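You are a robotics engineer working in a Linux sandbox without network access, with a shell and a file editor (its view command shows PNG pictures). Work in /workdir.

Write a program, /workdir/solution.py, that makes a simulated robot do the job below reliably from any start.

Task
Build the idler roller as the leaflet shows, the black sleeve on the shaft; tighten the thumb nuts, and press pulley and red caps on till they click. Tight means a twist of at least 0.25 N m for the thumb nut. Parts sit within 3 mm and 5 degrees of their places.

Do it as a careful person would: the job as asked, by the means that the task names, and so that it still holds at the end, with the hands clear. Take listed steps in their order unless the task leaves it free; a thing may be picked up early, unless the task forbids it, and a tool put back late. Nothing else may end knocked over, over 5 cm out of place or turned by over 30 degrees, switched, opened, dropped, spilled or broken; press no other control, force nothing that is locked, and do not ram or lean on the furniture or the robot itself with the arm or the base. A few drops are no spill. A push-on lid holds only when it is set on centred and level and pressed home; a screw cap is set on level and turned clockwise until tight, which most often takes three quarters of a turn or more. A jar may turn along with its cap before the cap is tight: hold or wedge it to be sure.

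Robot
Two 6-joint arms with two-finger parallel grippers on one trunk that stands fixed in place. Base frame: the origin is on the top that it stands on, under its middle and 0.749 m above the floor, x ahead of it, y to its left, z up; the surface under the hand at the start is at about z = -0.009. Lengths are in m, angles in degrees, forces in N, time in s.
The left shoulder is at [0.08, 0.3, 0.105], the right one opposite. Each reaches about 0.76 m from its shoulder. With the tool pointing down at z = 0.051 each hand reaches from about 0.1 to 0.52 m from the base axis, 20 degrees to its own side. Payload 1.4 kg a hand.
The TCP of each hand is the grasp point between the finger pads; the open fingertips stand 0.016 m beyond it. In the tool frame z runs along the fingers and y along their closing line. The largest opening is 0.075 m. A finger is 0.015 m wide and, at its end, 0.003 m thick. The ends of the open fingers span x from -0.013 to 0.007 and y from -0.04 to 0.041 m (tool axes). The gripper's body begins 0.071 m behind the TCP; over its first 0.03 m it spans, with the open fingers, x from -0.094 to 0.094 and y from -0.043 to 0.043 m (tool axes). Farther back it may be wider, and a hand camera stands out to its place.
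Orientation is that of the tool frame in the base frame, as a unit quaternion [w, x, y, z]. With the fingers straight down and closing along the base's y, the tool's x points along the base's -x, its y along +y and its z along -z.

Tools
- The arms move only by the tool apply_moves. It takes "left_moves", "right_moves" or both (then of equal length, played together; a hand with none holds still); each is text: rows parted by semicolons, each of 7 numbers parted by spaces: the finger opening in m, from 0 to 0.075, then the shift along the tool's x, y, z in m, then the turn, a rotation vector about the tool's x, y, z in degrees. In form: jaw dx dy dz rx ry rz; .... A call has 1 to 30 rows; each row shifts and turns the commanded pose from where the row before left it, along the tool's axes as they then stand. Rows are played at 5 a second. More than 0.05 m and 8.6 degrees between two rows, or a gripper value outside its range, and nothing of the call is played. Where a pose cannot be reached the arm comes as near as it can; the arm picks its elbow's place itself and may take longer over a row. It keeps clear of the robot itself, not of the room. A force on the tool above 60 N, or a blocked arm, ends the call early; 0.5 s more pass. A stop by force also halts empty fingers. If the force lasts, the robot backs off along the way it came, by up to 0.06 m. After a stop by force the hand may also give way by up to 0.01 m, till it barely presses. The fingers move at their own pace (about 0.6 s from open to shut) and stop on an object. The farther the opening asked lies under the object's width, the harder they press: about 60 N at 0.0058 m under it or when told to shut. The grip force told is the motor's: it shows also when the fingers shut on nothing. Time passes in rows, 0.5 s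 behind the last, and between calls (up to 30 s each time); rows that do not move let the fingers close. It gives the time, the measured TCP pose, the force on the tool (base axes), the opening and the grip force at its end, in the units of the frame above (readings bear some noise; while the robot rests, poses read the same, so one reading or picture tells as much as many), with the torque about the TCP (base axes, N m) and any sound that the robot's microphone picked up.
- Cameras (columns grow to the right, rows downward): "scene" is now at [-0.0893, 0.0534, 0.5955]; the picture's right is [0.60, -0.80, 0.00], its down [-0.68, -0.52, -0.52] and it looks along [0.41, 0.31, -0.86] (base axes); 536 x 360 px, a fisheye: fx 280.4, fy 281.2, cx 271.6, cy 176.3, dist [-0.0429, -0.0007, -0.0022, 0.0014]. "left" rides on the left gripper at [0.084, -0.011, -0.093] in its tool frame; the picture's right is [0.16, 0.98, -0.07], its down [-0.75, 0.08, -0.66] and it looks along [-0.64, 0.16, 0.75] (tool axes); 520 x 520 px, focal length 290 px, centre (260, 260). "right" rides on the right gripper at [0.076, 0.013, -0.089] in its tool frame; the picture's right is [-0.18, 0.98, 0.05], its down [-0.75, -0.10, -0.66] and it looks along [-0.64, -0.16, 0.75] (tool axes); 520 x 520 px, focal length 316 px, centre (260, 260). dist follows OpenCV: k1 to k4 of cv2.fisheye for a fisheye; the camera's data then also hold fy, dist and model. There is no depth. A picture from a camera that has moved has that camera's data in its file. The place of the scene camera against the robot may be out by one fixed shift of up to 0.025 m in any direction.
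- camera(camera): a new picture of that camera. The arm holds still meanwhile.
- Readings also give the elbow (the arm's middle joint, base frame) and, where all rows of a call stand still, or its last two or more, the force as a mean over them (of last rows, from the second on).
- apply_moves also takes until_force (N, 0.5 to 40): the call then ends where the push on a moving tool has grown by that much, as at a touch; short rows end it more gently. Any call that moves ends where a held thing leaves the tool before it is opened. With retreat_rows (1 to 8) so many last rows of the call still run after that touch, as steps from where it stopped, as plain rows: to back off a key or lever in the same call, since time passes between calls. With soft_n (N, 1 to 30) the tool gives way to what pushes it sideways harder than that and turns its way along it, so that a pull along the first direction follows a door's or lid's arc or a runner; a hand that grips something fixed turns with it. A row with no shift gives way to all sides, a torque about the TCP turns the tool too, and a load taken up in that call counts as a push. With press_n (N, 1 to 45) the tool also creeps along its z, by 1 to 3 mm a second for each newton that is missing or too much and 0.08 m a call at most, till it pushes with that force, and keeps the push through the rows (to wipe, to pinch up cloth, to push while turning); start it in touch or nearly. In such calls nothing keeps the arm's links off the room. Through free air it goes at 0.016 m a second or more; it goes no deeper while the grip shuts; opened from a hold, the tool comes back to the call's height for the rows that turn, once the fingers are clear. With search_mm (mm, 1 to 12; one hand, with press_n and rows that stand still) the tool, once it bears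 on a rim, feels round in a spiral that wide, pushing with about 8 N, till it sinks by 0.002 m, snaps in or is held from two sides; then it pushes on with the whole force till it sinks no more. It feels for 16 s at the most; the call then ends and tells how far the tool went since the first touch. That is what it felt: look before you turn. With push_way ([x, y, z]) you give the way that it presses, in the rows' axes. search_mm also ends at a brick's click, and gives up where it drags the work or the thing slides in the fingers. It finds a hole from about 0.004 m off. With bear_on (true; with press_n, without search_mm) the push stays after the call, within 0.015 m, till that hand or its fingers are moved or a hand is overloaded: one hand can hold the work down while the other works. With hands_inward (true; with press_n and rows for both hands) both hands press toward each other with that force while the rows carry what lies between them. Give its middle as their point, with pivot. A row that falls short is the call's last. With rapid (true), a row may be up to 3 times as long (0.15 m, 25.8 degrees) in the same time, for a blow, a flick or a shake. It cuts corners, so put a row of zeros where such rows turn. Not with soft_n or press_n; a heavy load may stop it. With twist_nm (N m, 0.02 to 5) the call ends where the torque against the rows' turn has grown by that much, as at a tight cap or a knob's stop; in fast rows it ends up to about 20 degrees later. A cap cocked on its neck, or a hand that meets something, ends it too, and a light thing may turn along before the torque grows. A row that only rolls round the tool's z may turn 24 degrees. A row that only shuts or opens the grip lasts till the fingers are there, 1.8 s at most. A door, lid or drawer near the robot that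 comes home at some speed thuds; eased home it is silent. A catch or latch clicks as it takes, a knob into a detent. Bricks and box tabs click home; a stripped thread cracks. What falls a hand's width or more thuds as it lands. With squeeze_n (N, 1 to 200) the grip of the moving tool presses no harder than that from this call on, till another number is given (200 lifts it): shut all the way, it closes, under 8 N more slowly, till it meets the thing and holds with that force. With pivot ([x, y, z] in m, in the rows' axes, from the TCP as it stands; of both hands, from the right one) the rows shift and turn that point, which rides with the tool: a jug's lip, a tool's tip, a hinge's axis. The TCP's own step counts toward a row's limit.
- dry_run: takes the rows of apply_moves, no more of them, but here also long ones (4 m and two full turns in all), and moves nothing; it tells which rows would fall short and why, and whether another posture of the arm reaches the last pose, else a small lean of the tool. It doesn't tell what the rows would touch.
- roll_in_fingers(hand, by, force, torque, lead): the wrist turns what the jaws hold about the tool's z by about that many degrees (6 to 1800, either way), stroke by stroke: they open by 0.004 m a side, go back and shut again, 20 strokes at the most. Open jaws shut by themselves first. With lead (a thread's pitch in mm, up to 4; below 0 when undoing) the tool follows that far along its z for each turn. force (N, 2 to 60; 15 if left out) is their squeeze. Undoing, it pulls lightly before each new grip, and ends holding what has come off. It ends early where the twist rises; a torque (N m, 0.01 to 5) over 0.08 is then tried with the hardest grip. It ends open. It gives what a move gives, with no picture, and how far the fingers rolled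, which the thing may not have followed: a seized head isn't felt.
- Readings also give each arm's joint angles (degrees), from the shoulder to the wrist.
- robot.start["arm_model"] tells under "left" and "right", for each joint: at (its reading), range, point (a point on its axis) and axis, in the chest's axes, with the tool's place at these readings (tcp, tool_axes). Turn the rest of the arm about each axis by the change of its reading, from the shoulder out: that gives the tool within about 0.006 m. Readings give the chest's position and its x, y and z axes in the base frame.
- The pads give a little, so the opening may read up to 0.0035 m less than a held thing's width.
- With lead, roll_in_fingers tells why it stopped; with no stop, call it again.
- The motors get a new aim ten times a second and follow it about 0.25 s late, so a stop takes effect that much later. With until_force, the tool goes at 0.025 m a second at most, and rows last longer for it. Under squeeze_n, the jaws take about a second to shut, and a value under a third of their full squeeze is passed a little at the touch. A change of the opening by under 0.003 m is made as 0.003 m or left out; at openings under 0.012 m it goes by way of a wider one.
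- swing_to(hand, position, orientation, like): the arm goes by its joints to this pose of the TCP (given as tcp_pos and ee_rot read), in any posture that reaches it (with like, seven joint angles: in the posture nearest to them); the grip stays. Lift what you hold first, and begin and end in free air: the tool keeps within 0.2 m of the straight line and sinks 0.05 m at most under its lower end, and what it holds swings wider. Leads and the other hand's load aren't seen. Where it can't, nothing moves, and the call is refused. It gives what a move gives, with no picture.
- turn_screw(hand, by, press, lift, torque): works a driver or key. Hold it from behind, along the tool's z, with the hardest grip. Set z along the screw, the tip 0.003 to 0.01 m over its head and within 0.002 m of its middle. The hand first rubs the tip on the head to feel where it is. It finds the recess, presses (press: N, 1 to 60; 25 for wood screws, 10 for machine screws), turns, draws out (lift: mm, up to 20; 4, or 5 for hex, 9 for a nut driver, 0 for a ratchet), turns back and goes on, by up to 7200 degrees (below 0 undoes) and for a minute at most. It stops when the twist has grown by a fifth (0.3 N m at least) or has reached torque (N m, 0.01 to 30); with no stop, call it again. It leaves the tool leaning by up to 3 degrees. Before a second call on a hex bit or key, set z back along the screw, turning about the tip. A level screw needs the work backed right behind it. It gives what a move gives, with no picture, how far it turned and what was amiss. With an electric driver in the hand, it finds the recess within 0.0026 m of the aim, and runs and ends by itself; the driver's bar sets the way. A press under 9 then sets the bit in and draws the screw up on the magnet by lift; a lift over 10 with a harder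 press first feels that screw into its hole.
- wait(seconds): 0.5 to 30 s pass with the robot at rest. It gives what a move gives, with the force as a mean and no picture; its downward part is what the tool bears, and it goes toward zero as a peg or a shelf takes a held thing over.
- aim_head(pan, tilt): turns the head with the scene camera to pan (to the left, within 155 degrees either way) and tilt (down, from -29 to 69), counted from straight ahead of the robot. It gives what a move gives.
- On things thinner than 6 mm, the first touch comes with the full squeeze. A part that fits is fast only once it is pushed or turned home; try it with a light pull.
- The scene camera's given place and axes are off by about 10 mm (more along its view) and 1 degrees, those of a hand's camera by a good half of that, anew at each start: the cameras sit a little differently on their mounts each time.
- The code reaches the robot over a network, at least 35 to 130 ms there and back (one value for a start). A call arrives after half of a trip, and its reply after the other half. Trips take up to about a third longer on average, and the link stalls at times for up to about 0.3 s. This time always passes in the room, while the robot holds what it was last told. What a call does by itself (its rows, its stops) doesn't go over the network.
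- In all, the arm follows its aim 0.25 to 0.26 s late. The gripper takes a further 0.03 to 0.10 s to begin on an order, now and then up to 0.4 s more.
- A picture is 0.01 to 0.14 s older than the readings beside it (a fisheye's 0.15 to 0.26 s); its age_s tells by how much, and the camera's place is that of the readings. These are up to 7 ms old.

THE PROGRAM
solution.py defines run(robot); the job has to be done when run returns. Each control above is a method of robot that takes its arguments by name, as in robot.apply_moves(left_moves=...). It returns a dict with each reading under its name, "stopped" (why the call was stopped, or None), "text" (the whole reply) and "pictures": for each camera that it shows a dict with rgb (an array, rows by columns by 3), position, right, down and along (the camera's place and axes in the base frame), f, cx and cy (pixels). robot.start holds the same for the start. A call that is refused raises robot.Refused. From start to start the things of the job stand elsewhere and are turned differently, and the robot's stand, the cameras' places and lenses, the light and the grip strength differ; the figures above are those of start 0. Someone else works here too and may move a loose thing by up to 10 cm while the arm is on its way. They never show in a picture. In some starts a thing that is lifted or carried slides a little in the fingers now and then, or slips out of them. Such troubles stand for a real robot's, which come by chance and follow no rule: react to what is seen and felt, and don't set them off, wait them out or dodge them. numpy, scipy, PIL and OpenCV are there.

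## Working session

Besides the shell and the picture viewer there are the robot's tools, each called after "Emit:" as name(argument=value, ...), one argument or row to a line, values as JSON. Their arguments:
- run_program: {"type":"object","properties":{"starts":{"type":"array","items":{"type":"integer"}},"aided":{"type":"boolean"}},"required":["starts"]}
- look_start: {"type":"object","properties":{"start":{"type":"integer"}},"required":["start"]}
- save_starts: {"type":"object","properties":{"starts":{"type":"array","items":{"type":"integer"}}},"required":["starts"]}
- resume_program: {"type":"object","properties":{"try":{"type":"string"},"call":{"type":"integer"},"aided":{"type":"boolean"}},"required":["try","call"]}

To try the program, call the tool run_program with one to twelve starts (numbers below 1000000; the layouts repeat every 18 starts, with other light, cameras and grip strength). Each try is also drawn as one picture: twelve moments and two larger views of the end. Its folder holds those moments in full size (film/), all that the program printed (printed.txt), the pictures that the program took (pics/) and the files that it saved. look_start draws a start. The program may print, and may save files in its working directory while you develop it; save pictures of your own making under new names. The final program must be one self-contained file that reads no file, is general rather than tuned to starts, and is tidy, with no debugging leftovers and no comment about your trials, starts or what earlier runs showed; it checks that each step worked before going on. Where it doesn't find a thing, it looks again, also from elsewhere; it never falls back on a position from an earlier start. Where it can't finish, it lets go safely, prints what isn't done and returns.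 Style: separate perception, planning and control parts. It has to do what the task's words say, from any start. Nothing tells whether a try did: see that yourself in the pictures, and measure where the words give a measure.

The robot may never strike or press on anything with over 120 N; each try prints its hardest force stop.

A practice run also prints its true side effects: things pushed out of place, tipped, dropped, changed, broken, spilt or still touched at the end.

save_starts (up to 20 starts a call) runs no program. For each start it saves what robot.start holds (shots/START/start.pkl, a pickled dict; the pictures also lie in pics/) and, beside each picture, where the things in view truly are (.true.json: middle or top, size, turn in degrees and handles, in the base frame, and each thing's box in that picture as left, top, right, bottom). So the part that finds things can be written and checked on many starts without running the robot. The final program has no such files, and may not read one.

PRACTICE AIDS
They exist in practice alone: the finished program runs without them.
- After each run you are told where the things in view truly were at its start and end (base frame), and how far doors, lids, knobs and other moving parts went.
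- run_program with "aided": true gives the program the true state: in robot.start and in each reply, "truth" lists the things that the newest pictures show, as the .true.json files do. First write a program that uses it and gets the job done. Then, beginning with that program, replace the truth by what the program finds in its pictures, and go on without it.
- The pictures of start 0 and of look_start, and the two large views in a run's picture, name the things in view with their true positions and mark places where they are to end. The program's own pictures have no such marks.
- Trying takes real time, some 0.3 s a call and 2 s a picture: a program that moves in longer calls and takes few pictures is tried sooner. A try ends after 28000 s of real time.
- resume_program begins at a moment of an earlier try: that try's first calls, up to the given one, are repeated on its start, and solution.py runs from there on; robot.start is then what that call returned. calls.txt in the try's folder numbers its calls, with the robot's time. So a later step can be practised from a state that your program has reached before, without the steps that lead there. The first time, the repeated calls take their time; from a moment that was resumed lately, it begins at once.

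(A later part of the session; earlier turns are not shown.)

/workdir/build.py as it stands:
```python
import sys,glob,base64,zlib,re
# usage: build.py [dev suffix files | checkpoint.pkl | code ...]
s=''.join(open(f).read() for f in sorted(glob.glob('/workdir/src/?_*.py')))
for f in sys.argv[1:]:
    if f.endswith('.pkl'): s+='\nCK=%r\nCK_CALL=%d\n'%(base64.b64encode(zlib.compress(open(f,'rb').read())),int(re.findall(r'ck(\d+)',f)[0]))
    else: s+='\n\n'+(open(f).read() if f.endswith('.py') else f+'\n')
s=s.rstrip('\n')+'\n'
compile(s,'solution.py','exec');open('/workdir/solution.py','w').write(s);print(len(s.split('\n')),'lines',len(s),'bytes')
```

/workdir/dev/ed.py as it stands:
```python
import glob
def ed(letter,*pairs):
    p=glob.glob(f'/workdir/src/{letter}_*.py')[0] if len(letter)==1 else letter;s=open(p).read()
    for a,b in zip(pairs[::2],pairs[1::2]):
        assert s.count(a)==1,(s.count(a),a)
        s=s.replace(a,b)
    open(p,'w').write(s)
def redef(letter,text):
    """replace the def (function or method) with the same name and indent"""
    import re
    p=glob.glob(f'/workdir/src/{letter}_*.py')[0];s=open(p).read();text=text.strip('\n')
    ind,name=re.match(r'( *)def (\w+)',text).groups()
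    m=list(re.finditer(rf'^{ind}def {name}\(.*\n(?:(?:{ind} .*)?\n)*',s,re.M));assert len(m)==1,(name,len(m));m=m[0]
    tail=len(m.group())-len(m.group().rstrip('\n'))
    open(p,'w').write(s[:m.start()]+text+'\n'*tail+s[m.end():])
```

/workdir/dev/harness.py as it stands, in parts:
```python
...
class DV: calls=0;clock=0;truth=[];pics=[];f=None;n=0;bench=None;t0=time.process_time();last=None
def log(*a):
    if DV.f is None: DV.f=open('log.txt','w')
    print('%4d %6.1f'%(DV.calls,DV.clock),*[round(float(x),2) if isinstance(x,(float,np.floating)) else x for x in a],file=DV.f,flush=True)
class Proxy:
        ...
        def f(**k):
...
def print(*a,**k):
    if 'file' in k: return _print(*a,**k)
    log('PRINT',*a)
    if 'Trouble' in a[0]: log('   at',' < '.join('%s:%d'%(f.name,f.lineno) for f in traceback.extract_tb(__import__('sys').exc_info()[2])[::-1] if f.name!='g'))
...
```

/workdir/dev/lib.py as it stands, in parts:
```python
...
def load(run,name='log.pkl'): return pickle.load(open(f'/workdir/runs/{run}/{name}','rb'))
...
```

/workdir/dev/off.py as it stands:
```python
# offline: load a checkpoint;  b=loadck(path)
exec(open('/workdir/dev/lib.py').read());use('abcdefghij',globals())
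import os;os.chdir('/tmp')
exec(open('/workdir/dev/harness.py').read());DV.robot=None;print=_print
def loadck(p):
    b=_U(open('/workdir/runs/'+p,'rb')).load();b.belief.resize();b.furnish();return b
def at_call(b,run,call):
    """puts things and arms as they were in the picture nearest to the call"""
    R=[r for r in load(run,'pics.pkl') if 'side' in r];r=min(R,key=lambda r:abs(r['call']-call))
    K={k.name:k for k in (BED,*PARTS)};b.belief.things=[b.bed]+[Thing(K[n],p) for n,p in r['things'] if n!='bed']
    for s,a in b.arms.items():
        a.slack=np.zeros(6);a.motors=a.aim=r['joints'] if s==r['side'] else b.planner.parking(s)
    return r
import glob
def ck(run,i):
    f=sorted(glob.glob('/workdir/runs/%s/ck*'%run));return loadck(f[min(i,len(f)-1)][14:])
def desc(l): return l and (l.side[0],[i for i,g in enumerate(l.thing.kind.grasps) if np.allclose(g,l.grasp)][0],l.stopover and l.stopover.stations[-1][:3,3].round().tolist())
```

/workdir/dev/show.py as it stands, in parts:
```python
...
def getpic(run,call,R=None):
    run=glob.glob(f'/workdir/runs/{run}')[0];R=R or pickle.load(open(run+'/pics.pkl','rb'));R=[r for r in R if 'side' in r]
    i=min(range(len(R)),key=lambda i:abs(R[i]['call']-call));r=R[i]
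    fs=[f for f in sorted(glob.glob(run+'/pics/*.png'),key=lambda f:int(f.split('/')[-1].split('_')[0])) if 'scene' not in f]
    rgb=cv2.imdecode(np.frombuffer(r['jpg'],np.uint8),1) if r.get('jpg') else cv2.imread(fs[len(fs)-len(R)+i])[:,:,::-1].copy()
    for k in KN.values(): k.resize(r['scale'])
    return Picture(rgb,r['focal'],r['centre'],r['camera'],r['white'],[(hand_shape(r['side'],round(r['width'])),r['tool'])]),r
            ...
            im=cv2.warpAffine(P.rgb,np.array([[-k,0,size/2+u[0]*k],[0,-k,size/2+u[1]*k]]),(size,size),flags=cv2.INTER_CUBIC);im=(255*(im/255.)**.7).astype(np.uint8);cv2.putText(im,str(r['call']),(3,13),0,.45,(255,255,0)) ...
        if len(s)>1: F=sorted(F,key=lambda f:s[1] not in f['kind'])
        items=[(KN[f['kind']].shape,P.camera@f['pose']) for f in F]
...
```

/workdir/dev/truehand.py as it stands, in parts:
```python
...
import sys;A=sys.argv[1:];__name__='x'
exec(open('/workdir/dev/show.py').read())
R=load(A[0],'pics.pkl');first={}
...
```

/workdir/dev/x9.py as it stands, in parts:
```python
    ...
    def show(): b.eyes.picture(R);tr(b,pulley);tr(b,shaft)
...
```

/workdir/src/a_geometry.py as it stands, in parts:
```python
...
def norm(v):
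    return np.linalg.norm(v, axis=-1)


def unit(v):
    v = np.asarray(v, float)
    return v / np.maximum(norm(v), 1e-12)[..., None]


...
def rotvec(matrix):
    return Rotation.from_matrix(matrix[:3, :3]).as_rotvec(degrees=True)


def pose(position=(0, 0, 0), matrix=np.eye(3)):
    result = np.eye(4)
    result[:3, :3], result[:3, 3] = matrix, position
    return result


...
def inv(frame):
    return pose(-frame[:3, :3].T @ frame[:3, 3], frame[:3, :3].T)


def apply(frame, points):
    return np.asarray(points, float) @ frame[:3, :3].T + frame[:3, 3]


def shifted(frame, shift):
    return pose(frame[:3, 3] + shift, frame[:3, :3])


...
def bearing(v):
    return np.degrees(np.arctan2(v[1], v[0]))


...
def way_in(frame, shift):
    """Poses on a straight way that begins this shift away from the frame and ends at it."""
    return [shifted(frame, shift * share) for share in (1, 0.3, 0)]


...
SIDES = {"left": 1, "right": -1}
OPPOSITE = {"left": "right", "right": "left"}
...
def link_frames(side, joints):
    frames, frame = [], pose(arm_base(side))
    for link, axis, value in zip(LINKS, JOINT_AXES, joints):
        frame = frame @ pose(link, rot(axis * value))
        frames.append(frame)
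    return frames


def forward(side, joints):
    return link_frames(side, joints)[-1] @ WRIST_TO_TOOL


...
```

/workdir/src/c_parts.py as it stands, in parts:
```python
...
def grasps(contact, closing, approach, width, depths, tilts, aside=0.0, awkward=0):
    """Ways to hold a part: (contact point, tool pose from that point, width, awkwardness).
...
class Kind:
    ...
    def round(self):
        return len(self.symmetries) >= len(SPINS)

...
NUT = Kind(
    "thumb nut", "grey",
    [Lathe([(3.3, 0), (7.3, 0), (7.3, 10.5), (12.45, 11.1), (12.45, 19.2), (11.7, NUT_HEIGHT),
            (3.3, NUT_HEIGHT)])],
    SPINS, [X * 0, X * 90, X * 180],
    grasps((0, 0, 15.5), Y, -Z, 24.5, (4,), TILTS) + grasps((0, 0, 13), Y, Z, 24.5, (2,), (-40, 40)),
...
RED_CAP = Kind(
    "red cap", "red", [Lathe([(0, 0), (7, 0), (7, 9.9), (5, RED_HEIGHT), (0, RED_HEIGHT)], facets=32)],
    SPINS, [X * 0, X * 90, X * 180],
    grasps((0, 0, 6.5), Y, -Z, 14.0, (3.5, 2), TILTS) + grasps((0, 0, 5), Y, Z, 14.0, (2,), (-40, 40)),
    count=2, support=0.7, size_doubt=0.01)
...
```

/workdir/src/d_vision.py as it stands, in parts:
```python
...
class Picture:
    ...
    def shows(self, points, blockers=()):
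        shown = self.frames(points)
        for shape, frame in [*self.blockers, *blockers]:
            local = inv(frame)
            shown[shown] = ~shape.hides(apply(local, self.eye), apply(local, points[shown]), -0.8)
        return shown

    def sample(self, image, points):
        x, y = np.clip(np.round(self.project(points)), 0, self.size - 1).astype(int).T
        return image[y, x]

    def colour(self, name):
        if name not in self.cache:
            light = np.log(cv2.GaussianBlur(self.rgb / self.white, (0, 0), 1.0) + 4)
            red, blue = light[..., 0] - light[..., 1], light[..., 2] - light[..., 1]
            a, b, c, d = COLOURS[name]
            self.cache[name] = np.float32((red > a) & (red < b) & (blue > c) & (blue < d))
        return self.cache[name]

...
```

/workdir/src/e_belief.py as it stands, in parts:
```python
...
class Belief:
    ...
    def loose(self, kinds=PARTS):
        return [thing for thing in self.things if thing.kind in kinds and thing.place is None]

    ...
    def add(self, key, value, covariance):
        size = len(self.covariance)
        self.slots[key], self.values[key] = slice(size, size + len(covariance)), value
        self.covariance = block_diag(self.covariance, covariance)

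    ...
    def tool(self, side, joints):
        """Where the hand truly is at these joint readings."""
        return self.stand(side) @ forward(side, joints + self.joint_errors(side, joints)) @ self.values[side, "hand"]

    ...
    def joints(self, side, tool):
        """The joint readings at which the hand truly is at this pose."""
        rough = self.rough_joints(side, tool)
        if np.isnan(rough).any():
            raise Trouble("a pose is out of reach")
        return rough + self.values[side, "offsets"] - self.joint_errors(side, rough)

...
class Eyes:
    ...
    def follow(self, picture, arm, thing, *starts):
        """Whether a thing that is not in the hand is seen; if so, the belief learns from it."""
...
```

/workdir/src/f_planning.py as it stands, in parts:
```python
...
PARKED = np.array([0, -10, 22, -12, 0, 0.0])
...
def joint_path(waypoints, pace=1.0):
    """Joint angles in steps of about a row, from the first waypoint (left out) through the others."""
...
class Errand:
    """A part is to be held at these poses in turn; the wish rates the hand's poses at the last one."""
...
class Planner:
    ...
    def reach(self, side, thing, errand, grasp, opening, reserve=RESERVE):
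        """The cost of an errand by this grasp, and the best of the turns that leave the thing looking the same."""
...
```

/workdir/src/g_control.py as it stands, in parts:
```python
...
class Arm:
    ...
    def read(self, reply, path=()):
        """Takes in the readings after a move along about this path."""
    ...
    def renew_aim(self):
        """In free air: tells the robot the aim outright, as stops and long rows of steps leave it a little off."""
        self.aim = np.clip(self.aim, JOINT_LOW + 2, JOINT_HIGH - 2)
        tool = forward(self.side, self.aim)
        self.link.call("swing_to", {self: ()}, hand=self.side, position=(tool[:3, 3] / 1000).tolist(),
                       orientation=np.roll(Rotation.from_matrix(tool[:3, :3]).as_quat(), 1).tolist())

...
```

```bash
cd /workdir && python - <<'E'
exec(open('/workdir/dev/ed.py').read())
ed('dev/show.py',"F=sorted(F,key=lambda f:s[1] not in f['kind'])","F=[f for f in F if s[1] in f['kind']][:1] or F")
E
python dev/show.py 050_start61 5 300 1463:red:2 1470:red:2 050_start71 702:nut:1.6 747:nut:1.6 938:nut:1.6; cat > /tmp/t18.py <<'E'
__name__='x';exec(open('/workdir/dev/show.py').read())
for c in (1463,1470,1505):
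    P,r=getpic('050_start61',c);f=[f for f in r['fits'] if f['kind']=='red cap'][0];core=apply(P.camera@f['pose'],RED_CAP.core);core=core[P.shows(core)]
    print(len(core),np.median(P.sample(P.rgb,core),0),P.white,P.sample(P.colour('red'),core).mean())
E
python /tmp/t18.py
```

```text
38 [58.5 19.   8.5] [0.93 1.   1.14] 0.7894737
38 [76.5 24.5 10. ] [0.93 1.   1.14] 0.2631579
38 [85. 28. 11.] [0.93 1.   1.14] 0.36842105
```

View /workdir/v/a.png

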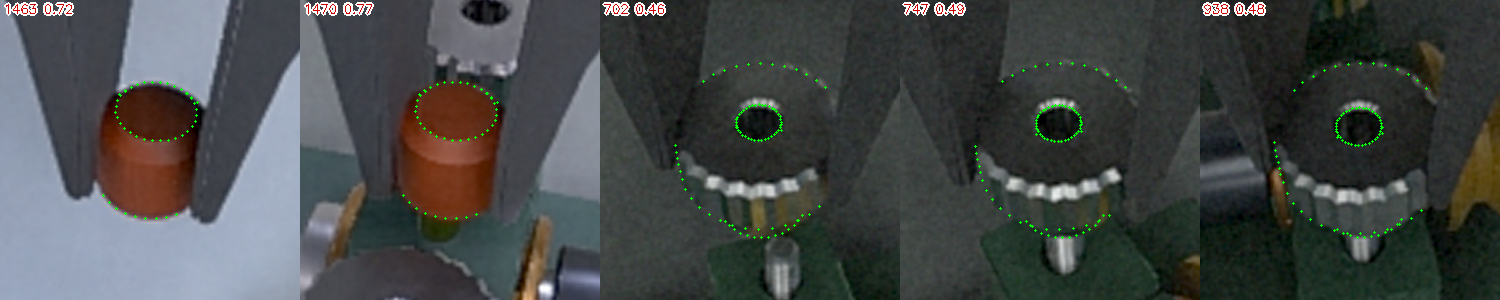

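```bash
cd /workdir && cat > dev/nuts.py <<'E'
# nuts.py RUN : per nut step, true height/believed height and twist results
import re,sys,glob
for d in sorted(glob.glob('/workdir/runs/'+sys.argv[1]+'*')):
    on=False;o=d[-7:]
    for l in open(d+'/log.txt',errors='ignore'):
        if '== STEP' in l: on='thumb nut' in l;o+='\n'+l.split()[0]+':' if on else ''
        if not on: continue
        v=lambda s:[float(x) for x in re.findall(r'-?\d+\.?\d*',s)]
        if 'TRUTH thumb' in l: x=v(l.split('nut')[1]);last=x
        if 'lower' in l: o+=' L%.1f'%v(l.split('lower')[1])[2]
        if 'measure True thumb' in l: m=1
        if 'measure False thumb' in l: o+=' ?'
        if 'TRUTH thumb' in l and globals().pop('m',0): o+=' %.0f'%x[2]+('(%+.0f)'%(x[7]-x[2]) if abs(x[7]-x[2])>1.2 else '')+('t%d'%x[4] if x[4]>3 else '')
        if '  twist' in l: x=v(l.split('twist')[1]);o+='T'*('True' in l);n=x[0]
        if 'Trouble' in l: o+=' !!'
        if 'RESULT' in l: o+=' n%d bed %s'%(n,l.split()[-1])
    print(o)
E
python dev/nuts.py 050
```

```text
start54
start55
713: L-1.8 64 64 63 62 62 61 60 60 59 59T 58T n29 bed 106.0
846: !! L-1.0 64 63 63 62 62 61 60 60 59 58T 58T n29 bed 106.0
1009: L-1.9 64 63 63 62 62(-1) 61 60 60 59 59(-1) 58 58T 58T n29 bed 106.0
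1190: L-1.5 64 63 63 62 61 61 60 60 59 58 58T 58T n29 bed 106.0
start57
start59
704: L-2.4 60 60T 60 59 58T 58 58 57T 57 56T 56T n29 bed -95.0
847: L-2.2 60T 60T !! 60(-2) 60 59 59 58T 58T !! 58(-2) 58T 58 57 57 56T 56T n29 bed -95.0
1046: L-3.1 60 59 59 58 58(-2) 57T 57T n29 bed -95.0
1170: L-2.6T 60 60T 60(-1) 59 59(-1) 58T 58 57T 57T n29 bed -95.0
start61
643: L-1.6T 61 60 60 59 59 58 57 57 56T 56 56T 56 55T 55T n29 bed -101.0
832: L-0.9T 61 60T 60 59 59 58 58T 58(-1) 57 57T 57 56 55T 55T n29 bed -105.0
1013: L-1.0 61 60 59T 59 59 58T 58 58(-1) 57 56 56T 56T n29 bed -106.0
1190: L-1.0 61(-1) 60 59 59T 59(-1) 58 58(-1) 57 57(-2) 56 55T 55 55(-1)T 55(-2)T n29 bed -106.0
start64
start66
629: L-1.0 60 59 59 59 59 59T 59 58 58T 58 58T 58 58 57T 57 57T 57 57 57 57 56 56 56 56T 56 55 55 55 55 55 54 54 54T 54T n11 bed -108.0
913: !! !! !! !! !! n11 bed -108.0
start67
667: L-1.1 62 62 61 61 60 59 59 58 58 57 56 56 56T 56 56T 56T n29 bed -99.0
857: L-0.8 62 62 61 60 60 59 59 58 57 57 56 56T 56T n29 bed -99.0
1049: L-1.2 62 62 61 60 60 59 59 58 57 57 56 56T 56T n29 bed -99.0
1232: L-1.1 62 62 61 60 60 59 59 58 57 57 56 56T 56T n29 bed -99.0
start68
569: L-1.3 65 65 64 64(-2) 63(-1) 62 62(-2) 61(-1) 60 60(-1)T 59T n29 bed -90.0
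697: L-0.7 66 65 64 64(-1) 63 62 62(-1) 61 61(-1) 60 59T ? ? !! 59 59T 59T n29 bed -112.0
870: L-1.7 65 65(-2) 64(-1) 64(-2) 63(-2) 62 62(-2) 61(-1) 60 60(-2)T 59(-1)T n29 bed -112.0
1010: L-0.8 65 65 64 64(-1) 63 62 62(-1) 61 60 60T 59T n29 bed -112.0
start69
688: L-1.9T 64 64 63 63T 63 62 61 61 60T 60T n29 bed -97.0
856: L-1.6T 64 64T 64T !! 64 64 63 62 62 61 60T 60T n29 bed -97.0
1034: L-2.6T 64 64 63T 63T !! 63 63T 63 62 61 61 60T 60T n29 bed -97.0
1201: L-2.6T 64 64 63 62 62 61 60 60T 60T n29 bed -97.0
start70
798: L-2.5T 62 62 61 60T 60T !! 60 60 60 59T 59 59T 59(-1)T n29 bed -147.0
941: L-2.7 62 61 61 60T 60 59T 59 59 58 58T 57T n29 bed -148.0
1072: L-2.2 62T 62 62 62(-1) 61T 61 61 61 61 60 60T 60 60 60 59 59 59 59T 59 58T 58T n12 bed -148.0
1260: !! !! !! !! !! n12 bed -148.0
start71
681: !! !! L-1.5 66 65 65 64 63 63 62 62(-1) 61 60 60T 59T n29 bed -108.0
911: !! L-0.7 66 65 65 64 63 63 62 61 61 60 60T 59T n29 bed -108.0
1094: L-1.8 66 65 65 64 63 63 62 61 61 60 60T 59T n29 bed -108.0
1231: L-0.9 66 65 65 64 63 63 62 61 61 60 60T 59T n29 bed -108.0
```

```bash
cd /workdir && cat > dev/tw.py <<'E'
# tw.py RUN from to : moments at the end of each twisting call (moment about z / roll motor torque), * = stop on torque
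exec(open('/workdir/dev/off.py').read())
import re
for run,a,z in zip(sys.argv[1::3],map(int,sys.argv[2::3]),map(int,sys.argv[3::3])):
    L=open(f'/workdir/runs/{run}/log.txt',errors='ignore').read().split('\n');M={m['call']:m for m in load(run,'moves.pkl')};print(run);stops=set();h=None
    for l in L:
        if not l[:4].strip().isdigit() or not a<=int(l[:4])<=z: continue
        c=int(l[:4])
        if 'torque grew' in l: stops.add(c)
        if 'TRUTH thumb' in l: h=l.split(']')[0].split()[-1]
        if ' grip ' in l or ' lower ' in l: c0=c
        if '  twist ' in l:
            print(c,h,l.split()[3][0],l.split()[5],*['%.2f/%.2f%s'%(M[k]['moment'][2],(M[k]['moment']+np.cross(M[k]['tool'][:3,0]*.044,M[k]['force']))[2],'*%d'%abs(M[k]['joints'][5]-M[k-1]['joints'][5]) if k in stops else '') for k in range(c0+1,c+1)],'bed %.1f'%bearing(M[c]['bed'][:3,0]))
E
python dev/tw.py 050_start59 847 1170 050_start68 697 870 050_start70 798 941 050_start61 930 1013; python - <<'E'
import pickle
R=pickle.load(open('/workdir/runs/050_start59/pics.pkl','rb'));print([t for t in R[-1]['truth'] if 'nut' in t['name']][0])
E
grep -a "torque grew" runs/050_start68/log.txt | head -2
```

```text
050_start59
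905 69. F 0 0.05/-0.00 bed -96.0
914 60. T 0 -0.03/-0.07*6 bed -96.0
922 60. T 0 -0.07/-0.11*24 bed -96.1
941 60. F 0 0.07/-0.01 0.09/-0.03 bed -96.1
949 59. F 0 0.04/-0.01 0.08/-0.05 bed -96.0
958 59. F 0 0.06/-0.03 0.07/-0.16 bed -96.1
967 58. T 0 -0.07/-0.05*14 bed -96.1
975 58. T 0 -0.03/-0.09*26 bed -96.2
994 58. T 0 -0.06/-0.12*19 bed -96.3
1002 58. F 0 0.05/0.03 0.04/-0.16 bed -96.1
1013 57. F 0 0.06/0.03 0.05/-0.20 bed -96.3
1022 57. F 0 0.02/-0.00 0.07/-0.08 bed -96.4
1035 56. T 8 -0.07/-0.14*16 bed -96.4
1042 56. T 8 -0.06/-0.11*13 bed -96.5
1109 70. F 0 0.06/-0.11 bed -96.4
1119 60. F 0 0.05/-0.01 0.09/-0.06 bed -96.4
1127 59. F 0 0.07/0.01 0.04/-0.21 bed -96.4
1135 59. F 0 0.05/0.08 0.07/-0.04 bed -96.4
1143 58. F 0 0.07/0.03 0.08/-0.06 bed -96.3
1151 58. F 0 0.07/0.07 0.01/0.00 bed -96.3
1158 57. T 8 -0.08/-0.17*56 bed -96.4
1166 57. T 8 -0.08/-0.12*11 bed -96.5
050_start68
722 74. F 0 0.07/-0.07 bed -89.2
731 66. F 0 0.08/-0.02 0.06/-0.04 bed -89.4
741 65. F 0 0.07/-0.01 0.04/-0.08 bed -89.3
750 64. F 0 0.06/0.06 0.02/-0.07 bed -89.2
759 64. F 0 0.05/-0.04 0.06/-0.01 bed -89.3
769 63. F 0 0.05/0.02 0.03/-0.09 bed -89.3
779 62. F 0 0.08/0.02 0.06/-0.09 bed -89.3
789 62. F 0 0.06/-0.04 0.03/-0.02 bed -89.3
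799 61. F 0 0.07/-0.01 0.06/-0.00 bed -89.4
809 61. F 8 0.09/0.10 0.04/-0.01 bed -89.5
819 60. F 8 0.10/0.07 0.33/0.23 bed -89.5
830 59. T 8 0.27/0.23 0.48/0.51 bed -89.5
858 59. T 8 0.39/0.36 bed -110.8
866 59. T 8 0.36/0.34 bed -110.9
050_start70
829 72. T 0 -0.10/-0.14*4 bed -148.3
838 62. F 0 0.06/0.06 0.06/-0.09 bed -148.6
849 62. F 0 0.07/0.05 0.08/-0.09 bed -148.5
861 61. F 0 0.07/0.05 0.03/-0.01 bed -148.5
869 60. T 0 -0.09/-0.01*0 bed -148.4
878 60. T 0 -0.08/-0.06*3 bed -148.5
896 60. F 0 0.04/-0.01 0.05/-0.07 bed -148.4
907 60. F 0 0.08/0.05 0.04/-0.03 bed -148.4
915 59. T 0 -0.05/-0.01*0 bed -148.3
923 59. F 0 0.04/0.01 0.05/-0.19 bed -148.4
930 59. T 0 -0.09/-0.09*3 bed -148.4
937 59. T 8 -0.08/-0.08*17 bed -148.4
050_start61
935 59. F 0 0.04/0.02 0.06/-0.15 bed -106.9
944 58. F 0 0.07/-0.03 0.08/-0.07 bed -107.2
953 58. T 0 -0.06/-0.03*5 bed -107.0
962 58. F 0 0.06/0.02 0.02/-0.08 bed -107.1
970 57. F 0 0.04/-0.02 0.06/-0.01 bed -107.0
978 57. T 0 -0.02/0.03*16 bed -107.0
987 57. F 0 0.09/0.04 0.03/-0.00 bed -107.1
995 56. F 0 0.03/0.02 0.06/0.09 bed -107.1
1002 55. T 8 -0.05/-0.09*17 bed -107.4
1009 55. T 8 -0.04/-0.05*15 bed -107.3
{'name': 'thumb nut', 'centre': [0.348, 0.068, 0.046], 'size': [0.024, 0.024, 0.019], 'yaw': -71.0, 'tilt': 0, 'foot_top_z': [0.037, 0.056]}
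 685 1013.0   >> apply_moves {'twist_nm': 0.44999999999999996} stopped in row 11 (right hand): the torque grew by the amount asked; the commanded pose is now the measured one
 693 1029.5   >> apply_moves {'twist_nm': 0.44999999999999996} stopped in row 14 (right hand): the torque grew by the amount asked; the commanded pose is now the measured one
```

```bash
cd /workdir && cat > dev/tw2.py <<'E'
# tw2.py RUNPREFIX [n]: last strokes of each nut: moments, nut's true turn / hand's turn, bed's turn
exec(open('/workdir/dev/off.py').read())
import re
N=int(sys.argv[2]) if len(sys.argv)>2 else 3
for d in sorted(glob.glob('/workdir/runs/'+sys.argv[1]+'*')):
    run=d[14:];L=open(d+'/log.txt',errors='ignore').read().split('\n');M={m['call']:m for m in load(run,'moves.pkl')};R=load(run,'pics.pkl');stops=set();S=[]
    def yaw(c,way,tool,name):
        for r in (R if way>0 else R[::-1]):
            if (r['call']-c)*way>0:
                t=[t for t in r['truth'] if t['name']==name and (name!='thumb nut' or norm(np.array(t['centre'][:2])*1000-tool[:2,3])<38)]
                if t: return t[0]['yaw']
        return 0
    for l in L:
        if not l[:4].strip().isdigit(): continue
        c=int(l[:4])
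        if 'torque grew' in l: stops.add(c)
        if ' grip ' in l or ' lower ' in l: c0=c
        if '  twist ' in l: S.append((c0,c))
        if 'RESULT' in l and S:
            o=run[9:]+' %d'%len(S)
            for a,c in S[-N:]:
                T=M[c]['tool'];db=(yaw(a,-1,T,'bearing bed')-yaw(c,1,T,'bearing bed')+90)%180-90
                o+=' | '+' '.join('%d%s'%(100*M[k]['moment'][2],'*'*(k in stops)) for k in range(a+1,c+1) if k in M)+' (%d/%d%s)'%((yaw(a,-1,T,'thumb nut')-yaw(c,1,T,'thumb nut')-db+20)%360-20,abs(M[c]['joints'][5]-M[a]['joints'][5]),' b%d'%db if abs(db)>1 else '')
            print(o);S=[]
E
python dev/tw2.py 050 3
```

```text
55 12 | 5 11 (220/206) | 5 50 (200/205) | 43 (9/99)
55 12 | 0 12 (225/202) | 5 46 (179/200) | 33 56 (4/197)
55 14 | 24 35 (4/202) | 21 39 (1/202) | 15 36 (1/202)
55 13 | 7 31 (161/200) | -20* (0/30) | 15 37 (3/196)
59 12 | 6 5 (224/209) | -7* (12/14) | -8* (18/17)
59 14 | 2 7 (225/209) | -7* (15/16) | -6* (12/13)
59 8 | 7 1 (221/207) | -8* (57/56) | -8* (10/11)
59 10 | 8 7 (222/203) | -4* (97/91) | -4* (25/26)
61 15 | 6 8 (225/210) | -4* (16/16) | -7* (44/42)
61 15 | 3 6 (222/207) | -5* (17/17) | -4* (15/15)
61 13 | 1 5 (222/208) | -2* (38/39) | -4* (14/16)
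61 15 | 7 11 (223/206) | -24* (13/15) | -24* (17/18)
66 35 | 24 (79/72) | 88 (50/67) | -37* (0/7)
67 17 | 34 31 (1/207) | 30 38 (2/208) | 23 38 (1/209)
67 14 | 5 9 (227/211) | 62 (59/101) | 61 (0/101)
67 14 | 6 5 (226/210) | 22 46 (59/205) | 26 46 (1/205)
67 14 | 4 6 (223/205) | 56 (61/98) | 54 (1/101)
68 12 | 7 6 (228/207) | 5 -14* (171/174) | -28* (8/79)
68 14 | 27 48 (18/200 b21) | 39 (0/97) | 36 (1/97)
68 12 | 9 0 (221/207) | 7 -21* (181/168) | -15* (0/29)
68 12 | 8 5 (225/204) | 6 -14* (176/172) | 49 (3/99)
69 11 | 8 2 (222/209) | -3* (11/12) | -7* (7/9)
69 11 | 5 6 (223/207) | -4* (15/17) | -4* (48/46)
69 12 | 5 6 (223/207) | -5* (12/13) | -5* (44/43)
69 10 | 5 5 (225/205) | -5* (18/17) | 11 -11* (141/128)
70 12 | 4 5 (225/210) | -9* (3/3) | -8* (16/17)
70 12 | 7 2 (224/209) | 7 -47* (206/192) | -48* (3/4)
70 22 | 3 (87/83) | -9* (16/16) | -4* (35/36)
71 13 | 8 2 (224/208) | 3 50 (220/208) | 57 (6/100)
71 13 | 4 11 (227/208) | 5 -15* (187/177) | 56 (2/99)
71 13 | 3 4 (226/209) | 5 -16* (189/180) | 57 (3/100)
71 13 | 7 2 (221/205) | 6 -21* (187/188) | 24 47 (6/203)
```

```bash
cd /workdir && cat > /tmp/t19.py <<'E'
exec(open('/workdir/dev/off.py').read())
for run,calls in (('050_start70',(1262,1265,1276,1309)),('050_start66',(399,))):
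    J={}
    for m in load(run,'moves.pkl'):
        J[m['side']]=m['joints']
        if m['call'] in calls:
            T=forward(m['side'],m['joints']);F=link_frames(m['side'],m['joints']);print(m['call'],m['joints'].round(),'other',J[OPPOSITE[m['side']]].round(),'tcp',T[:3,3].round(),'x',T[:3,0],'z',T[:3,2],'elbow',F[2][:3,3].round(),'wrist',F[3][:3,3].round(),F[4][:3,3].round())
b=ck('050_start70',99);P=b.planner;n=b.belief.loose([NUT])[0];print(n.middle,P.parkings)
for side in SIDES:
    for g,w in zip(NUT.grasps[:11],NUT.widths):
        c,t=P.reach(side,n,Errand(way_in(n.pose,Z*45)),g,w+11)
        if t is not None: T=n.pose@t@g;print(side,round(c,1),T[:3,0],T[:3,2],b.belief.joints(side,T).round())
E
python /tmp/t19.py; grep -a "LEG thumb" runs/050_start70/log.txt | tail -3; ls runs/050_start70/film | head -20
```

```text
1262 [-77.  35. -15. -28. -18. 103.] other [-60. -10.  23. -12.  -2.   0.] tcp [  74. -172.   80.] x [-0.86 -0.39  0.33] z [-0.27 -0.2  -0.94] elbow [ 98. 134. 322.] wrist [ 154. -111.  295.] [ 156. -121.  222.]
1265 [-77.  35. -14. -29. -18. 103.] other [-60. -10.  23. -12.  -2.   0.] tcp [  73. -171.   78.] x [-0.86 -0.39  0.33] z [-0.27 -0.2  -0.94] elbow [ 98. 134. 322.] wrist [ 154. -110.  293.] [ 156. -121.  220.]
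1276 [-77.  35. -14. -29. -18. 103.] other [-60. -10.  23. -12.  -2.   0.] tcp [  75. -172.   78.] x [-0.86 -0.39  0.33] z [-0.27 -0.21 -0.94] elbow [ 98. 135. 322.] wrist [ 155. -109.  293.] [ 158. -120.  220.]
1309 [-77.  35. -14. -29. -18. 103.] other [-60. -10.  23. -12.  -2.   0.] tcp [  74. -171.   78.] x [-0.86 -0.39  0.33] z [-0.27 -0.2  -0.94] elbow [ 98. 135. 323.] wrist [ 155. -109.  293.] [ 157. -120.  220.]
399 [-28. -11.  41. -16.  22.  26.] other [-47.  41.   3. -76. -55.  43.] tcp [ 187. -317.   75.] x [-1.    0.08  0.04] z [-0.01  0.43 -0.9 ] elbow [  33. -285.  364.] wrist [ 247. -401.  295.] [ 232. -393.  223.]
[  67.53 -169.49   10.83] {'left': array([ 60., -10.,  22., -12.,   0.,   0.]), 'right': array([-20., -10.,  22., -12.,   0.,   0.])}
left 1.5 [ 0.66  0.38 -0.64] [-0.56 -0.32 -0.77] [-79.  35.  -7. -46. -38. -70.]
left 1.9 [-0.97 -0.17  0.17] [-0.17 -0.03 -0.98] [-80.  46. -27. -21.  -9.  85.]
left 0.6 [-0.81 -0.47  0.34] [-0.3  -0.17 -0.94] [-77.  37.  -7. -38. -18. 104.]
left 1.1 [-0.75 -0.43  0.5 ] [-0.43 -0.25 -0.87] [-74.  36.  -2. -45. -28. 101.]
left 5.6 [-0.66 -0.38  0.64] [-0.56 -0.32 -0.77] [-71.  37.   3. -52. -38. 100.]
right 6.7 [ 0.72 -0.26  0.64] [ 0.6  -0.22 -0.77] [126.  13.  43. -26. -19.  28.]
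1282 1865.7  LEG thumb nut [  68. -169.   11.] left [7] [210.  60.  -3.]
1293 1884.6  LEG thumb nut [  68. -169.   11.] left [7] [210.  60.  -3.]
1304 1903.1  LEG thumb nut [  68. -169.   11.] left [7] [210.  60.  -3.]
00_0s.png
01_39s.png
02_113s.png
03_177s.png
04_275s.png
05_427s.png
06_664s.png
07_817s.png
08_1007s.png
09_1249s.png
10_1710s.png
11_1911s.png
```

View /workdir/runs/050_start70/film.png

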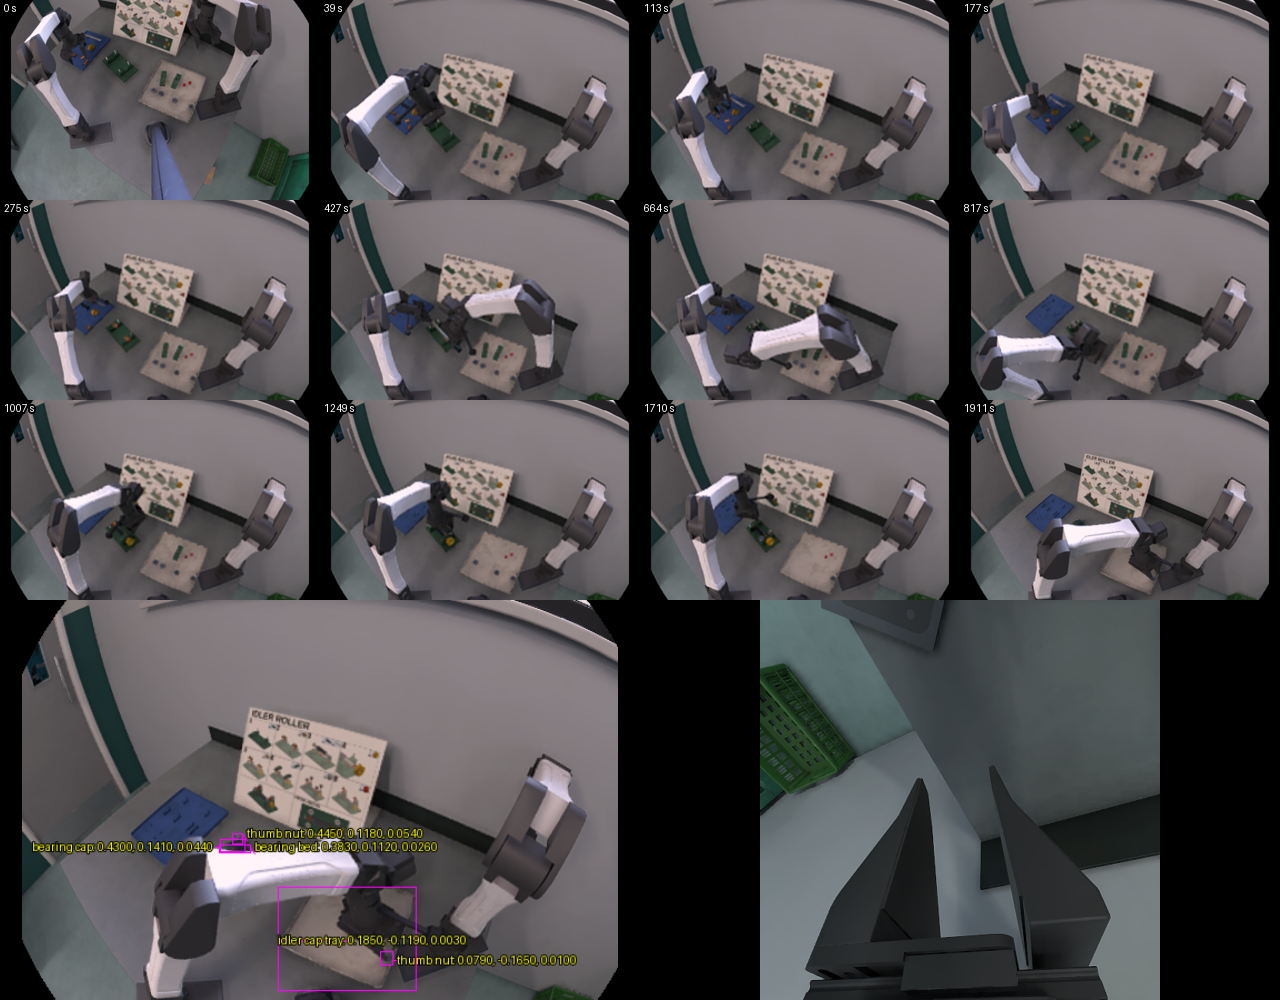

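```bash
cd /workdir && cat > dev/x_dry.py <<'E'
def main(b):
    for a in b.arms.values(): a.renew_aim()
    for side in ('left','right'):
        arm=b.arms[side];o=b.arms[OPPOSITE[side]]
        o.follow(joint_path([o.joints,PARKED+[SIDES[o.side]*60,0,0,0,0,0]]));arm.follow(joint_path([arm.joints,PARKED+[-SIDES[side]*30,20,0,-20,0,0]]));arm.renew_aim()
        def probe(T,way,op):
            P=[forward(side,arm.aim),shifted(T,way*120+Z*60)]+[shifted(T,way*d) for d in range(120,-11,-5)]
            rows=[' '.join('%.6f'%v for v in (op/1000,*(inv(p)@q)[:3,3]/1000,*rotvec(inv(p)@q))) for p,q in zip(P,P[1:])]
            try: t=b.robot.r.dry_run(**{side+'_moves':';'.join(rows)})['text']
            except b.robot.Refused as e: return str(e)[:60]
            if not hasattr(DV,'once') and 'body' in t: DV.once=1;log(t[:700])
            m=re.search(r'row (\d+): ([^;)]*)',t)
            return (P[int(m[1])][:3,3].round().astype(int).tolist(),m[2][-12:]) if m else 'ok'
        for op in (54,20):
            for x,z in (((-.86,-.39,.33),(-.27,-.2,-.94)),((-1,0,0),(0,0,-1)),((.66,.38,-.64),(-.56,-.32,-.77))) if side=='left' else (((-1,0,0),(0,0,-1)),((-.87,0,.5),(-.5,0,-.87))):
                z=unit(z);y=unit(np.cross(z,x));R=np.array([np.cross(y,z),y,z]).T
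                for p,way in (((74,-172,30),Z),((74,-152,30),Z),((74,-200,30),Y),((74,-200,60),Y),((140,-240,30),unit([1,1,0]))) if side=='left' else (((160,-300,30),X),((160,-300,75),X),((140,-240,30),unit([1,1,0])),((74,-172,30),Z)):
                    log(side,op,z,p,way,probe(pose(p,R),way,op))
    raise Stop
E
python build.py dev/harness.py dev/x_dry.py
```

```text
2822 lines 144378 bytes
```

Emit:
run_program(
  starts=[70],
  aided=true,
)

```text
start 70: the program ran to its end; ended at 4 s after 3 calls; force stops 0; side effects: none; picture: runs/051_start70/film.png
truly, at the start (base frame, m): bearing bed middle [0.384, 0.113, 0.026], turned -148.0 degrees; bearing shell middle [0.596, 0.433, 0.007], turned 47.0 degrees; bearing shell middle [0.556, 0.391, 0.007], turned 47.0 degrees; bearing shell middle [0.519, 0.324, 0.007], turned 110.0 degrees; bearing shell middle [0.465, 0.307, 0.007], turned -31.0 degrees; idler shaft middle [0.651, 0.265, 0.015], turned -43.0 degrees; roller sleeve middle [0.633, 0.347, 0.02], turned -43.0 degrees; bearing cap middle [0.248, -0.085, 0.012], turned 68.0 degrees; bearing cap middle [0.22, -0.14, 0.012], turned -128.0 degrees; belt pulley middle [0.558, 0.269, 0.02], turned -43.0 degrees; thumb nut middle [0.193, -0.029, 0.01], turned 19.0 degrees; thumb nut middle [0.169, -0.056, 0.01], turned 64.0 degrees; thumb nut middle [0.124, -0.105, 0.01], turned -65.0 degrees; thumb nut middle [0.079, -0.165, 0.01], turned -35.0 degrees; idler shaft tray middle [0.589, 0.321, 0.008], turned -133.0 degrees; idler cap tray middle [0.185, -0.119, 0.003], turned -129.0 degrees
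truly, at the end (base frame, m): bearing bed middle [0.384, 0.113, 0.026], turned -148.0 degrees; bearing shell middle [0.596, 0.433, 0.007], turned 47.0 degrees; bearing shell middle [0.556, 0.391, 0.007], turned 47.0 degrees; bearing shell middle [0.519, 0.324, 0.007], turned 110.0 degrees; bearing shell middle [0.465, 0.307, 0.007], turned -31.0 degrees; idler shaft middle [0.651, 0.265, 0.015], turned -43.0 degrees; roller sleeve middle [0.633, 0.347, 0.02], turned -43.0 degrees; bearing cap middle [0.248, -0.085, 0.012], turned 68.0 degrees; bearing cap middle [0.22, -0.14, 0.012], turned -128.0 degrees; belt pulley middle [0.558, 0.269, 0.02], turned -43.0 degrees; thumb nut middle [0.193, -0.029, 0.01], turned 19.0 degrees; thumb nut middle [0.169, -0.056, 0.01], turned 64.0 degrees; thumb nut middle [0.124, -0.105, 0.01], turned -65.0 degrees; thumb nut middle [0.079, -0.165, 0.01], turned -35.0 degrees; idler shaft tray middle [0.589, 0.321, 0.008], turned -133.0 degrees; idler cap tray middle [0.185, -0.119, 0.003], turned -129.0 degrees
7 (right hand): the arm was blocked; the commanded pose is now the measured one
```

```bash
cd /workdir && sed 's/  */ /g' runs/051_start70/log.txt | cut -d' ' -f4- | cut -c1-600
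```

```text
>> apply_moves {} the right forearm leant on something, up to 21 N | stops so far: 1 | stopped in row 7 (right hand): the arm was blocked; the commanded pose is now the measured one
CRASH Traceback (most recent call last):
line 2773, in run
in globals(): main(b)

line 2807, in main


line 1677, in follow
rest)

line 1674, in play
rest, {self: path}, **options)

line 1805, in play
paths.get(arm, ())[first:first + 30] for arm in rows}, **moves, **options)

line 2793, in call


line 1795, in call

row 7 (right hand): the arm was blocked; the commanded pose is now the measured one

END cpu 0.06
```

```bash
cd /workdir && sed -i 's/    for a in b.arms.values(): a.renew_aim()/    for a in b.arms.values(): a.renew_aim();a.follow(joint_path([a.joints,PARKED]))/; s/joint_path(\[o.joints,PARKED+\[SIDES\[o.side\]\*60/joint_path([o.joints,PARKED,PARKED+[SIDES[o.side]*60/' dev/x_dry.py && python build.py dev/harness.py dev/x_dry.py
```

```text
2822 lines 144425 bytes
```

Emit:
run_program(
  starts=[57],
  aided=true,
)

```text
start 57: the program ran to its end; ended at 29 s after 56 calls; force stops 0; side effects: none; picture: runs/052_start57/film.png
truly, at the start (base frame, m): bearing bed middle [0.276, 0.097, 0.026], turned -83.0 degrees; bearing shell middle [0.227, 0.342, 0.009], turned -143.0 degrees; bearing shell middle [0.236, 0.299, 0.009], turned 33.0 degrees; idler shaft middle [0.374, 0.372, 0.016], turned -3.0 degrees; roller sleeve middle [0.312, 0.421, 0.021], turned 177.0 degrees; bearing cap middle [0.357, -0.149, 0.014], turned -35.0 degrees; bearing cap middle [0.365, -0.218, 0.014], turned 114.0 degrees; belt pulley middle [0.304, 0.319, 0.021], turned -3.0 degrees; nipple cap middle [0.351, -0.29, 0.009], turned -134.0 degrees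; thumb nut middle [0.241, -0.15, 0.012], turned -171.0 degrees; thumb nut middle [0.261, -0.209, 0.012], turned -86.0 degrees; nipple cap middle [0.429, -0.268, 0.009], turned 6.0 degrees; thumb nut middle [0.269, -0.272, 0.012], turned -3.0 degrees; thumb nut middle [0.254, -0.35, 0.012], turned -164.0 degrees; idler cap tray middle [0.324, -0.246, 0.006], turned -81.0 degrees; idler shaft tray middle [0.295, 0.375, 0.01], turned -93.0 degrees
truly, at the end (base frame, m): bearing bed middle [0.276, 0.097, 0.026], turned -83.0 degrees; bearing shell middle [0.232, 0.46, 0.009], turned 87.0 degrees; bearing shell middle [0.229, 0.406, 0.009], turned 87.0 degrees; bearing shell middle [0.227, 0.342, 0.009], turned -143.0 degrees; bearing shell middle [0.236, 0.299, 0.009], turned 33.0 degrees; idler shaft middle [0.374, 0.372, 0.016], turned -3.0 degrees; roller sleeve middle [0.312, 0.421, 0.021], turned 177.0 degrees; bearing cap middle [0.357, -0.149, 0.014], turned -35.0 degrees; bearing cap middle [0.365, -0.218, 0.014], turned 114.0 degrees; belt pulley middle [0.304, 0.319, 0.021], turned -3.0 degrees; thumb nut middle [0.241, -0.15, 0.012], turned -171.0 degrees; thumb nut middle [0.261, -0.209, 0.012], turned -86.0 degrees; nipple cap middle [0.429, -0.268, 0.009], turned 6.0 degrees; thumb nut middle [0.269, -0.272, 0.012], turned -3.0 degrees; thumb nut middle [0.254, -0.35, 0.012], turned -164.0 degrees; idler cap tray middle [0.324, -0.246, 0.006], turned -81.0 degrees
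```

```bash
cd /workdir && sed 's/  */ /g' runs/052_start57/log.txt | cut -d' ' -f4- | cut -c1-500 | head -60
```

```text
left 54 [-0.27 -0.2 -0.94] (74, -172, 30) [0. 0. 1.] ([74, -172, 210], 'the shoulder')
left 54 [-0.27 -0.2 -0.94] (74, -152, 30) [0. 0. 1.] ([74, -152, 210], 'the shoulder')
left hand would fall short: row 18, 19, 20, 21, 22, 23, 24, 25, 26, 27, 28 (row 18: the arm would meet the robot's body; short by 0.007 m and 0.0 degrees; no clear posture reaches the last pose from here)
left 54 [-0.27 -0.2 -0.94] (74, -200, 30) [0. 1. 0.] ([74, -160, 30], "robot's body")
left 54 [-0.27 -0.2 -0.94] (74, -200, 60) [0. 1. 0.] ([74, -155, 60], "robot's body")
left 54 [-0.27 -0.2 -0.94] (140, -240, 30) [0.71 0.71 0. ] ok
left 54 [ 0. 0. -1.] (74, -172, 30) [0. 0. 1.] ([74, -172, 210], 'the shoulder')
left 54 [ 0. 0. -1.] (74, -152, 30) [0. 0. 1.] ([74, -152, 210], 'the shoulder')
left 54 [ 0. 0. -1.] (74, -200, 30) [0. 1. 0.] ([74, -140, 30], "robot's body")
left 54 [ 0. 0. -1.] (74, -200, 60) [0. 1. 0.] ([74, -150, 60], "robot's body")
left 54 [ 0. 0. -1.] (140, -240, 30) [0.71 0.71 0. ] ([225, -155, 90], 'the shoulder')
left 54 [-0.56 -0.32 -0.77] (74, -172, 30) [0. 0. 1.] ([74, -172, 210], 'the shoulder')
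left 54 [-0.56 -0.32 -0.77] (74, -152, 30) [0. 0. 1.] ([74, -152, 210], 'the shoulder')
left 54 [-0.56 -0.32 -0.77] (74, -200, 30) [0. 1. 0.] ([74, -150, 30], "robot's body")
left 54 [-0.56 -0.32 -0.77] (74, -200, 60) [0. 1. 0.] ([74, -150, 60], "robot's body")
left 54 [-0.56 -0.32 -0.77] (140, -240, 30) [0.71 0.71 0. ] ([133, -247, 30], "robot's body")
left 20 [-0.27 -0.2 -0.94] (74, -172, 30) [0. 0. 1.] ([74, -172, 210], 'the shoulder')
left 20 [-0.27 -0.2 -0.94] (74, -152, 30) [0. 0. 1.] ([74, -152, 210], 'the shoulder')
left 20 [-0.27 -0.2 -0.94] (74, -200, 30) [0. 1. 0.] ([74, -160, 30], "robot's body")
left 20 [-0.27 -0.2 -0.94] (74, -200, 60) [0. 1. 0.] ([74, -155, 60], "robot's body")
left 20 [-0.27 -0.2 -0.94] (140, -240, 30) [0.71 0.71 0. ] ok
left 20 [ 0. 0. -1.] (74, -172, 30) [0. 0. 1.] ([74, -172, 210], 'the shoulder')
left 20 [ 0. 0. -1.] (74, -152, 30) [0. 0. 1.] ([74, -152, 210], 'the shoulder')
left 20 [ 0. 0. -1.] (74, -200, 30) [0. 1. 0.] ([74, -140, 30], "robot's body")
left 20 [ 0. 0. -1.] (74, -200, 60) [0. 1. 0.] ([74, -150, 60], "robot's body")
left 20 [ 0. 0. -1.] (140, -240, 30) [0.71 0.71 0. ] ([225, -155, 90], 'the shoulder')
left 20 [-0.56 -0.32 -0.77] (74, -172, 30) [0. 0. 1.] ([74, -172, 210], 'the shoulder')
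left 20 [-0.56 -0.32 -0.77] (74, -152, 30) [0. 0. 1.] ([74, -152, 210], 'the shoulder')
left 20 [-0.56 -0.32 -0.77] (74, -200, 30) [0. 1. 0.] ([74, -150, 30], "robot's body")
left 20 [-0.56 -0.32 -0.77] (74, -200, 60) [0. 1. 0.] ([74, -150, 60], "robot's body")
left 20 [-0.56 -0.32 -0.77] (140, -240, 30) [0.71 0.71 0. ] ([133, -247, 30], "robot's body")
right 54 [ 0. 0. -1.] (160, -300, 30) [1. 0. 0.] ([215, -300, 30], "robot's body")
right 54 [ 0. 0. -1.] (160, -300, 75) [1. 0. 0.] ([185, -300, 75], "robot's body")
right 54 [ 0. 0. -1.] (140, -240, 30) [0.71 0.71 0. ] ok
right 54 [ 0. 0. -1.] (74, -172, 30) [0. 0. 1.] ([74, -172, 210], 'the shoulder')
right 54 [-0.5 0. -0.87] (160, -300, 30) [1. 0. 0.] ([280, -300, 90], 'the shoulder')
right 54 [-0.5 0. -0.87] (160, -300, 75) [1. 0. 0.] ([280, -300, 135], 'the shoulder')
right 54 [-0.5 0. -0.87] (140, -240, 30) [0.71 0.71 0. ] ok
right 54 [-0.5 0. -0.87] (74, -172, 30) [0. 0. 1.] ([74, -172, 210], 'the shoulder')
right 20 [ 0. 0. -1.] (160, -300, 30) [1. 0. 0.] ([215, -300, 30], "robot's body")
right 20 [ 0. 0. -1.] (160, -300, 75) [1. 0. 0.] ([185, -300, 75], "robot's body")
right 20 [ 0. 0. -1.] (140, -240, 30) [0.71 0.71 0. ] ok
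right 20 [ 0. 0. -1.] (74, -172, 30) [0. 0. 1.] ([74, -172, 210], 'the shoulder')
right 20 [-0.5 0. -0.87] (160, -300, 30) [1. 0. 0.] ([280, -300, 90], 'the shoulder')
right 20 [-0.5 0. -0.87] (160, -300, 75) [1. 0. 0.] ([280, -300, 135], 'the shoulder')
right 20 [-0.5 0. -0.87] (140, -240, 30) [0.71 0.71 0. ] ok
right 20 [-0.5 0. -0.87] (74, -172, 30) [0. 0. 1.] ([74, -172, 210], 'the shoulder')
END cpu 0.26
```

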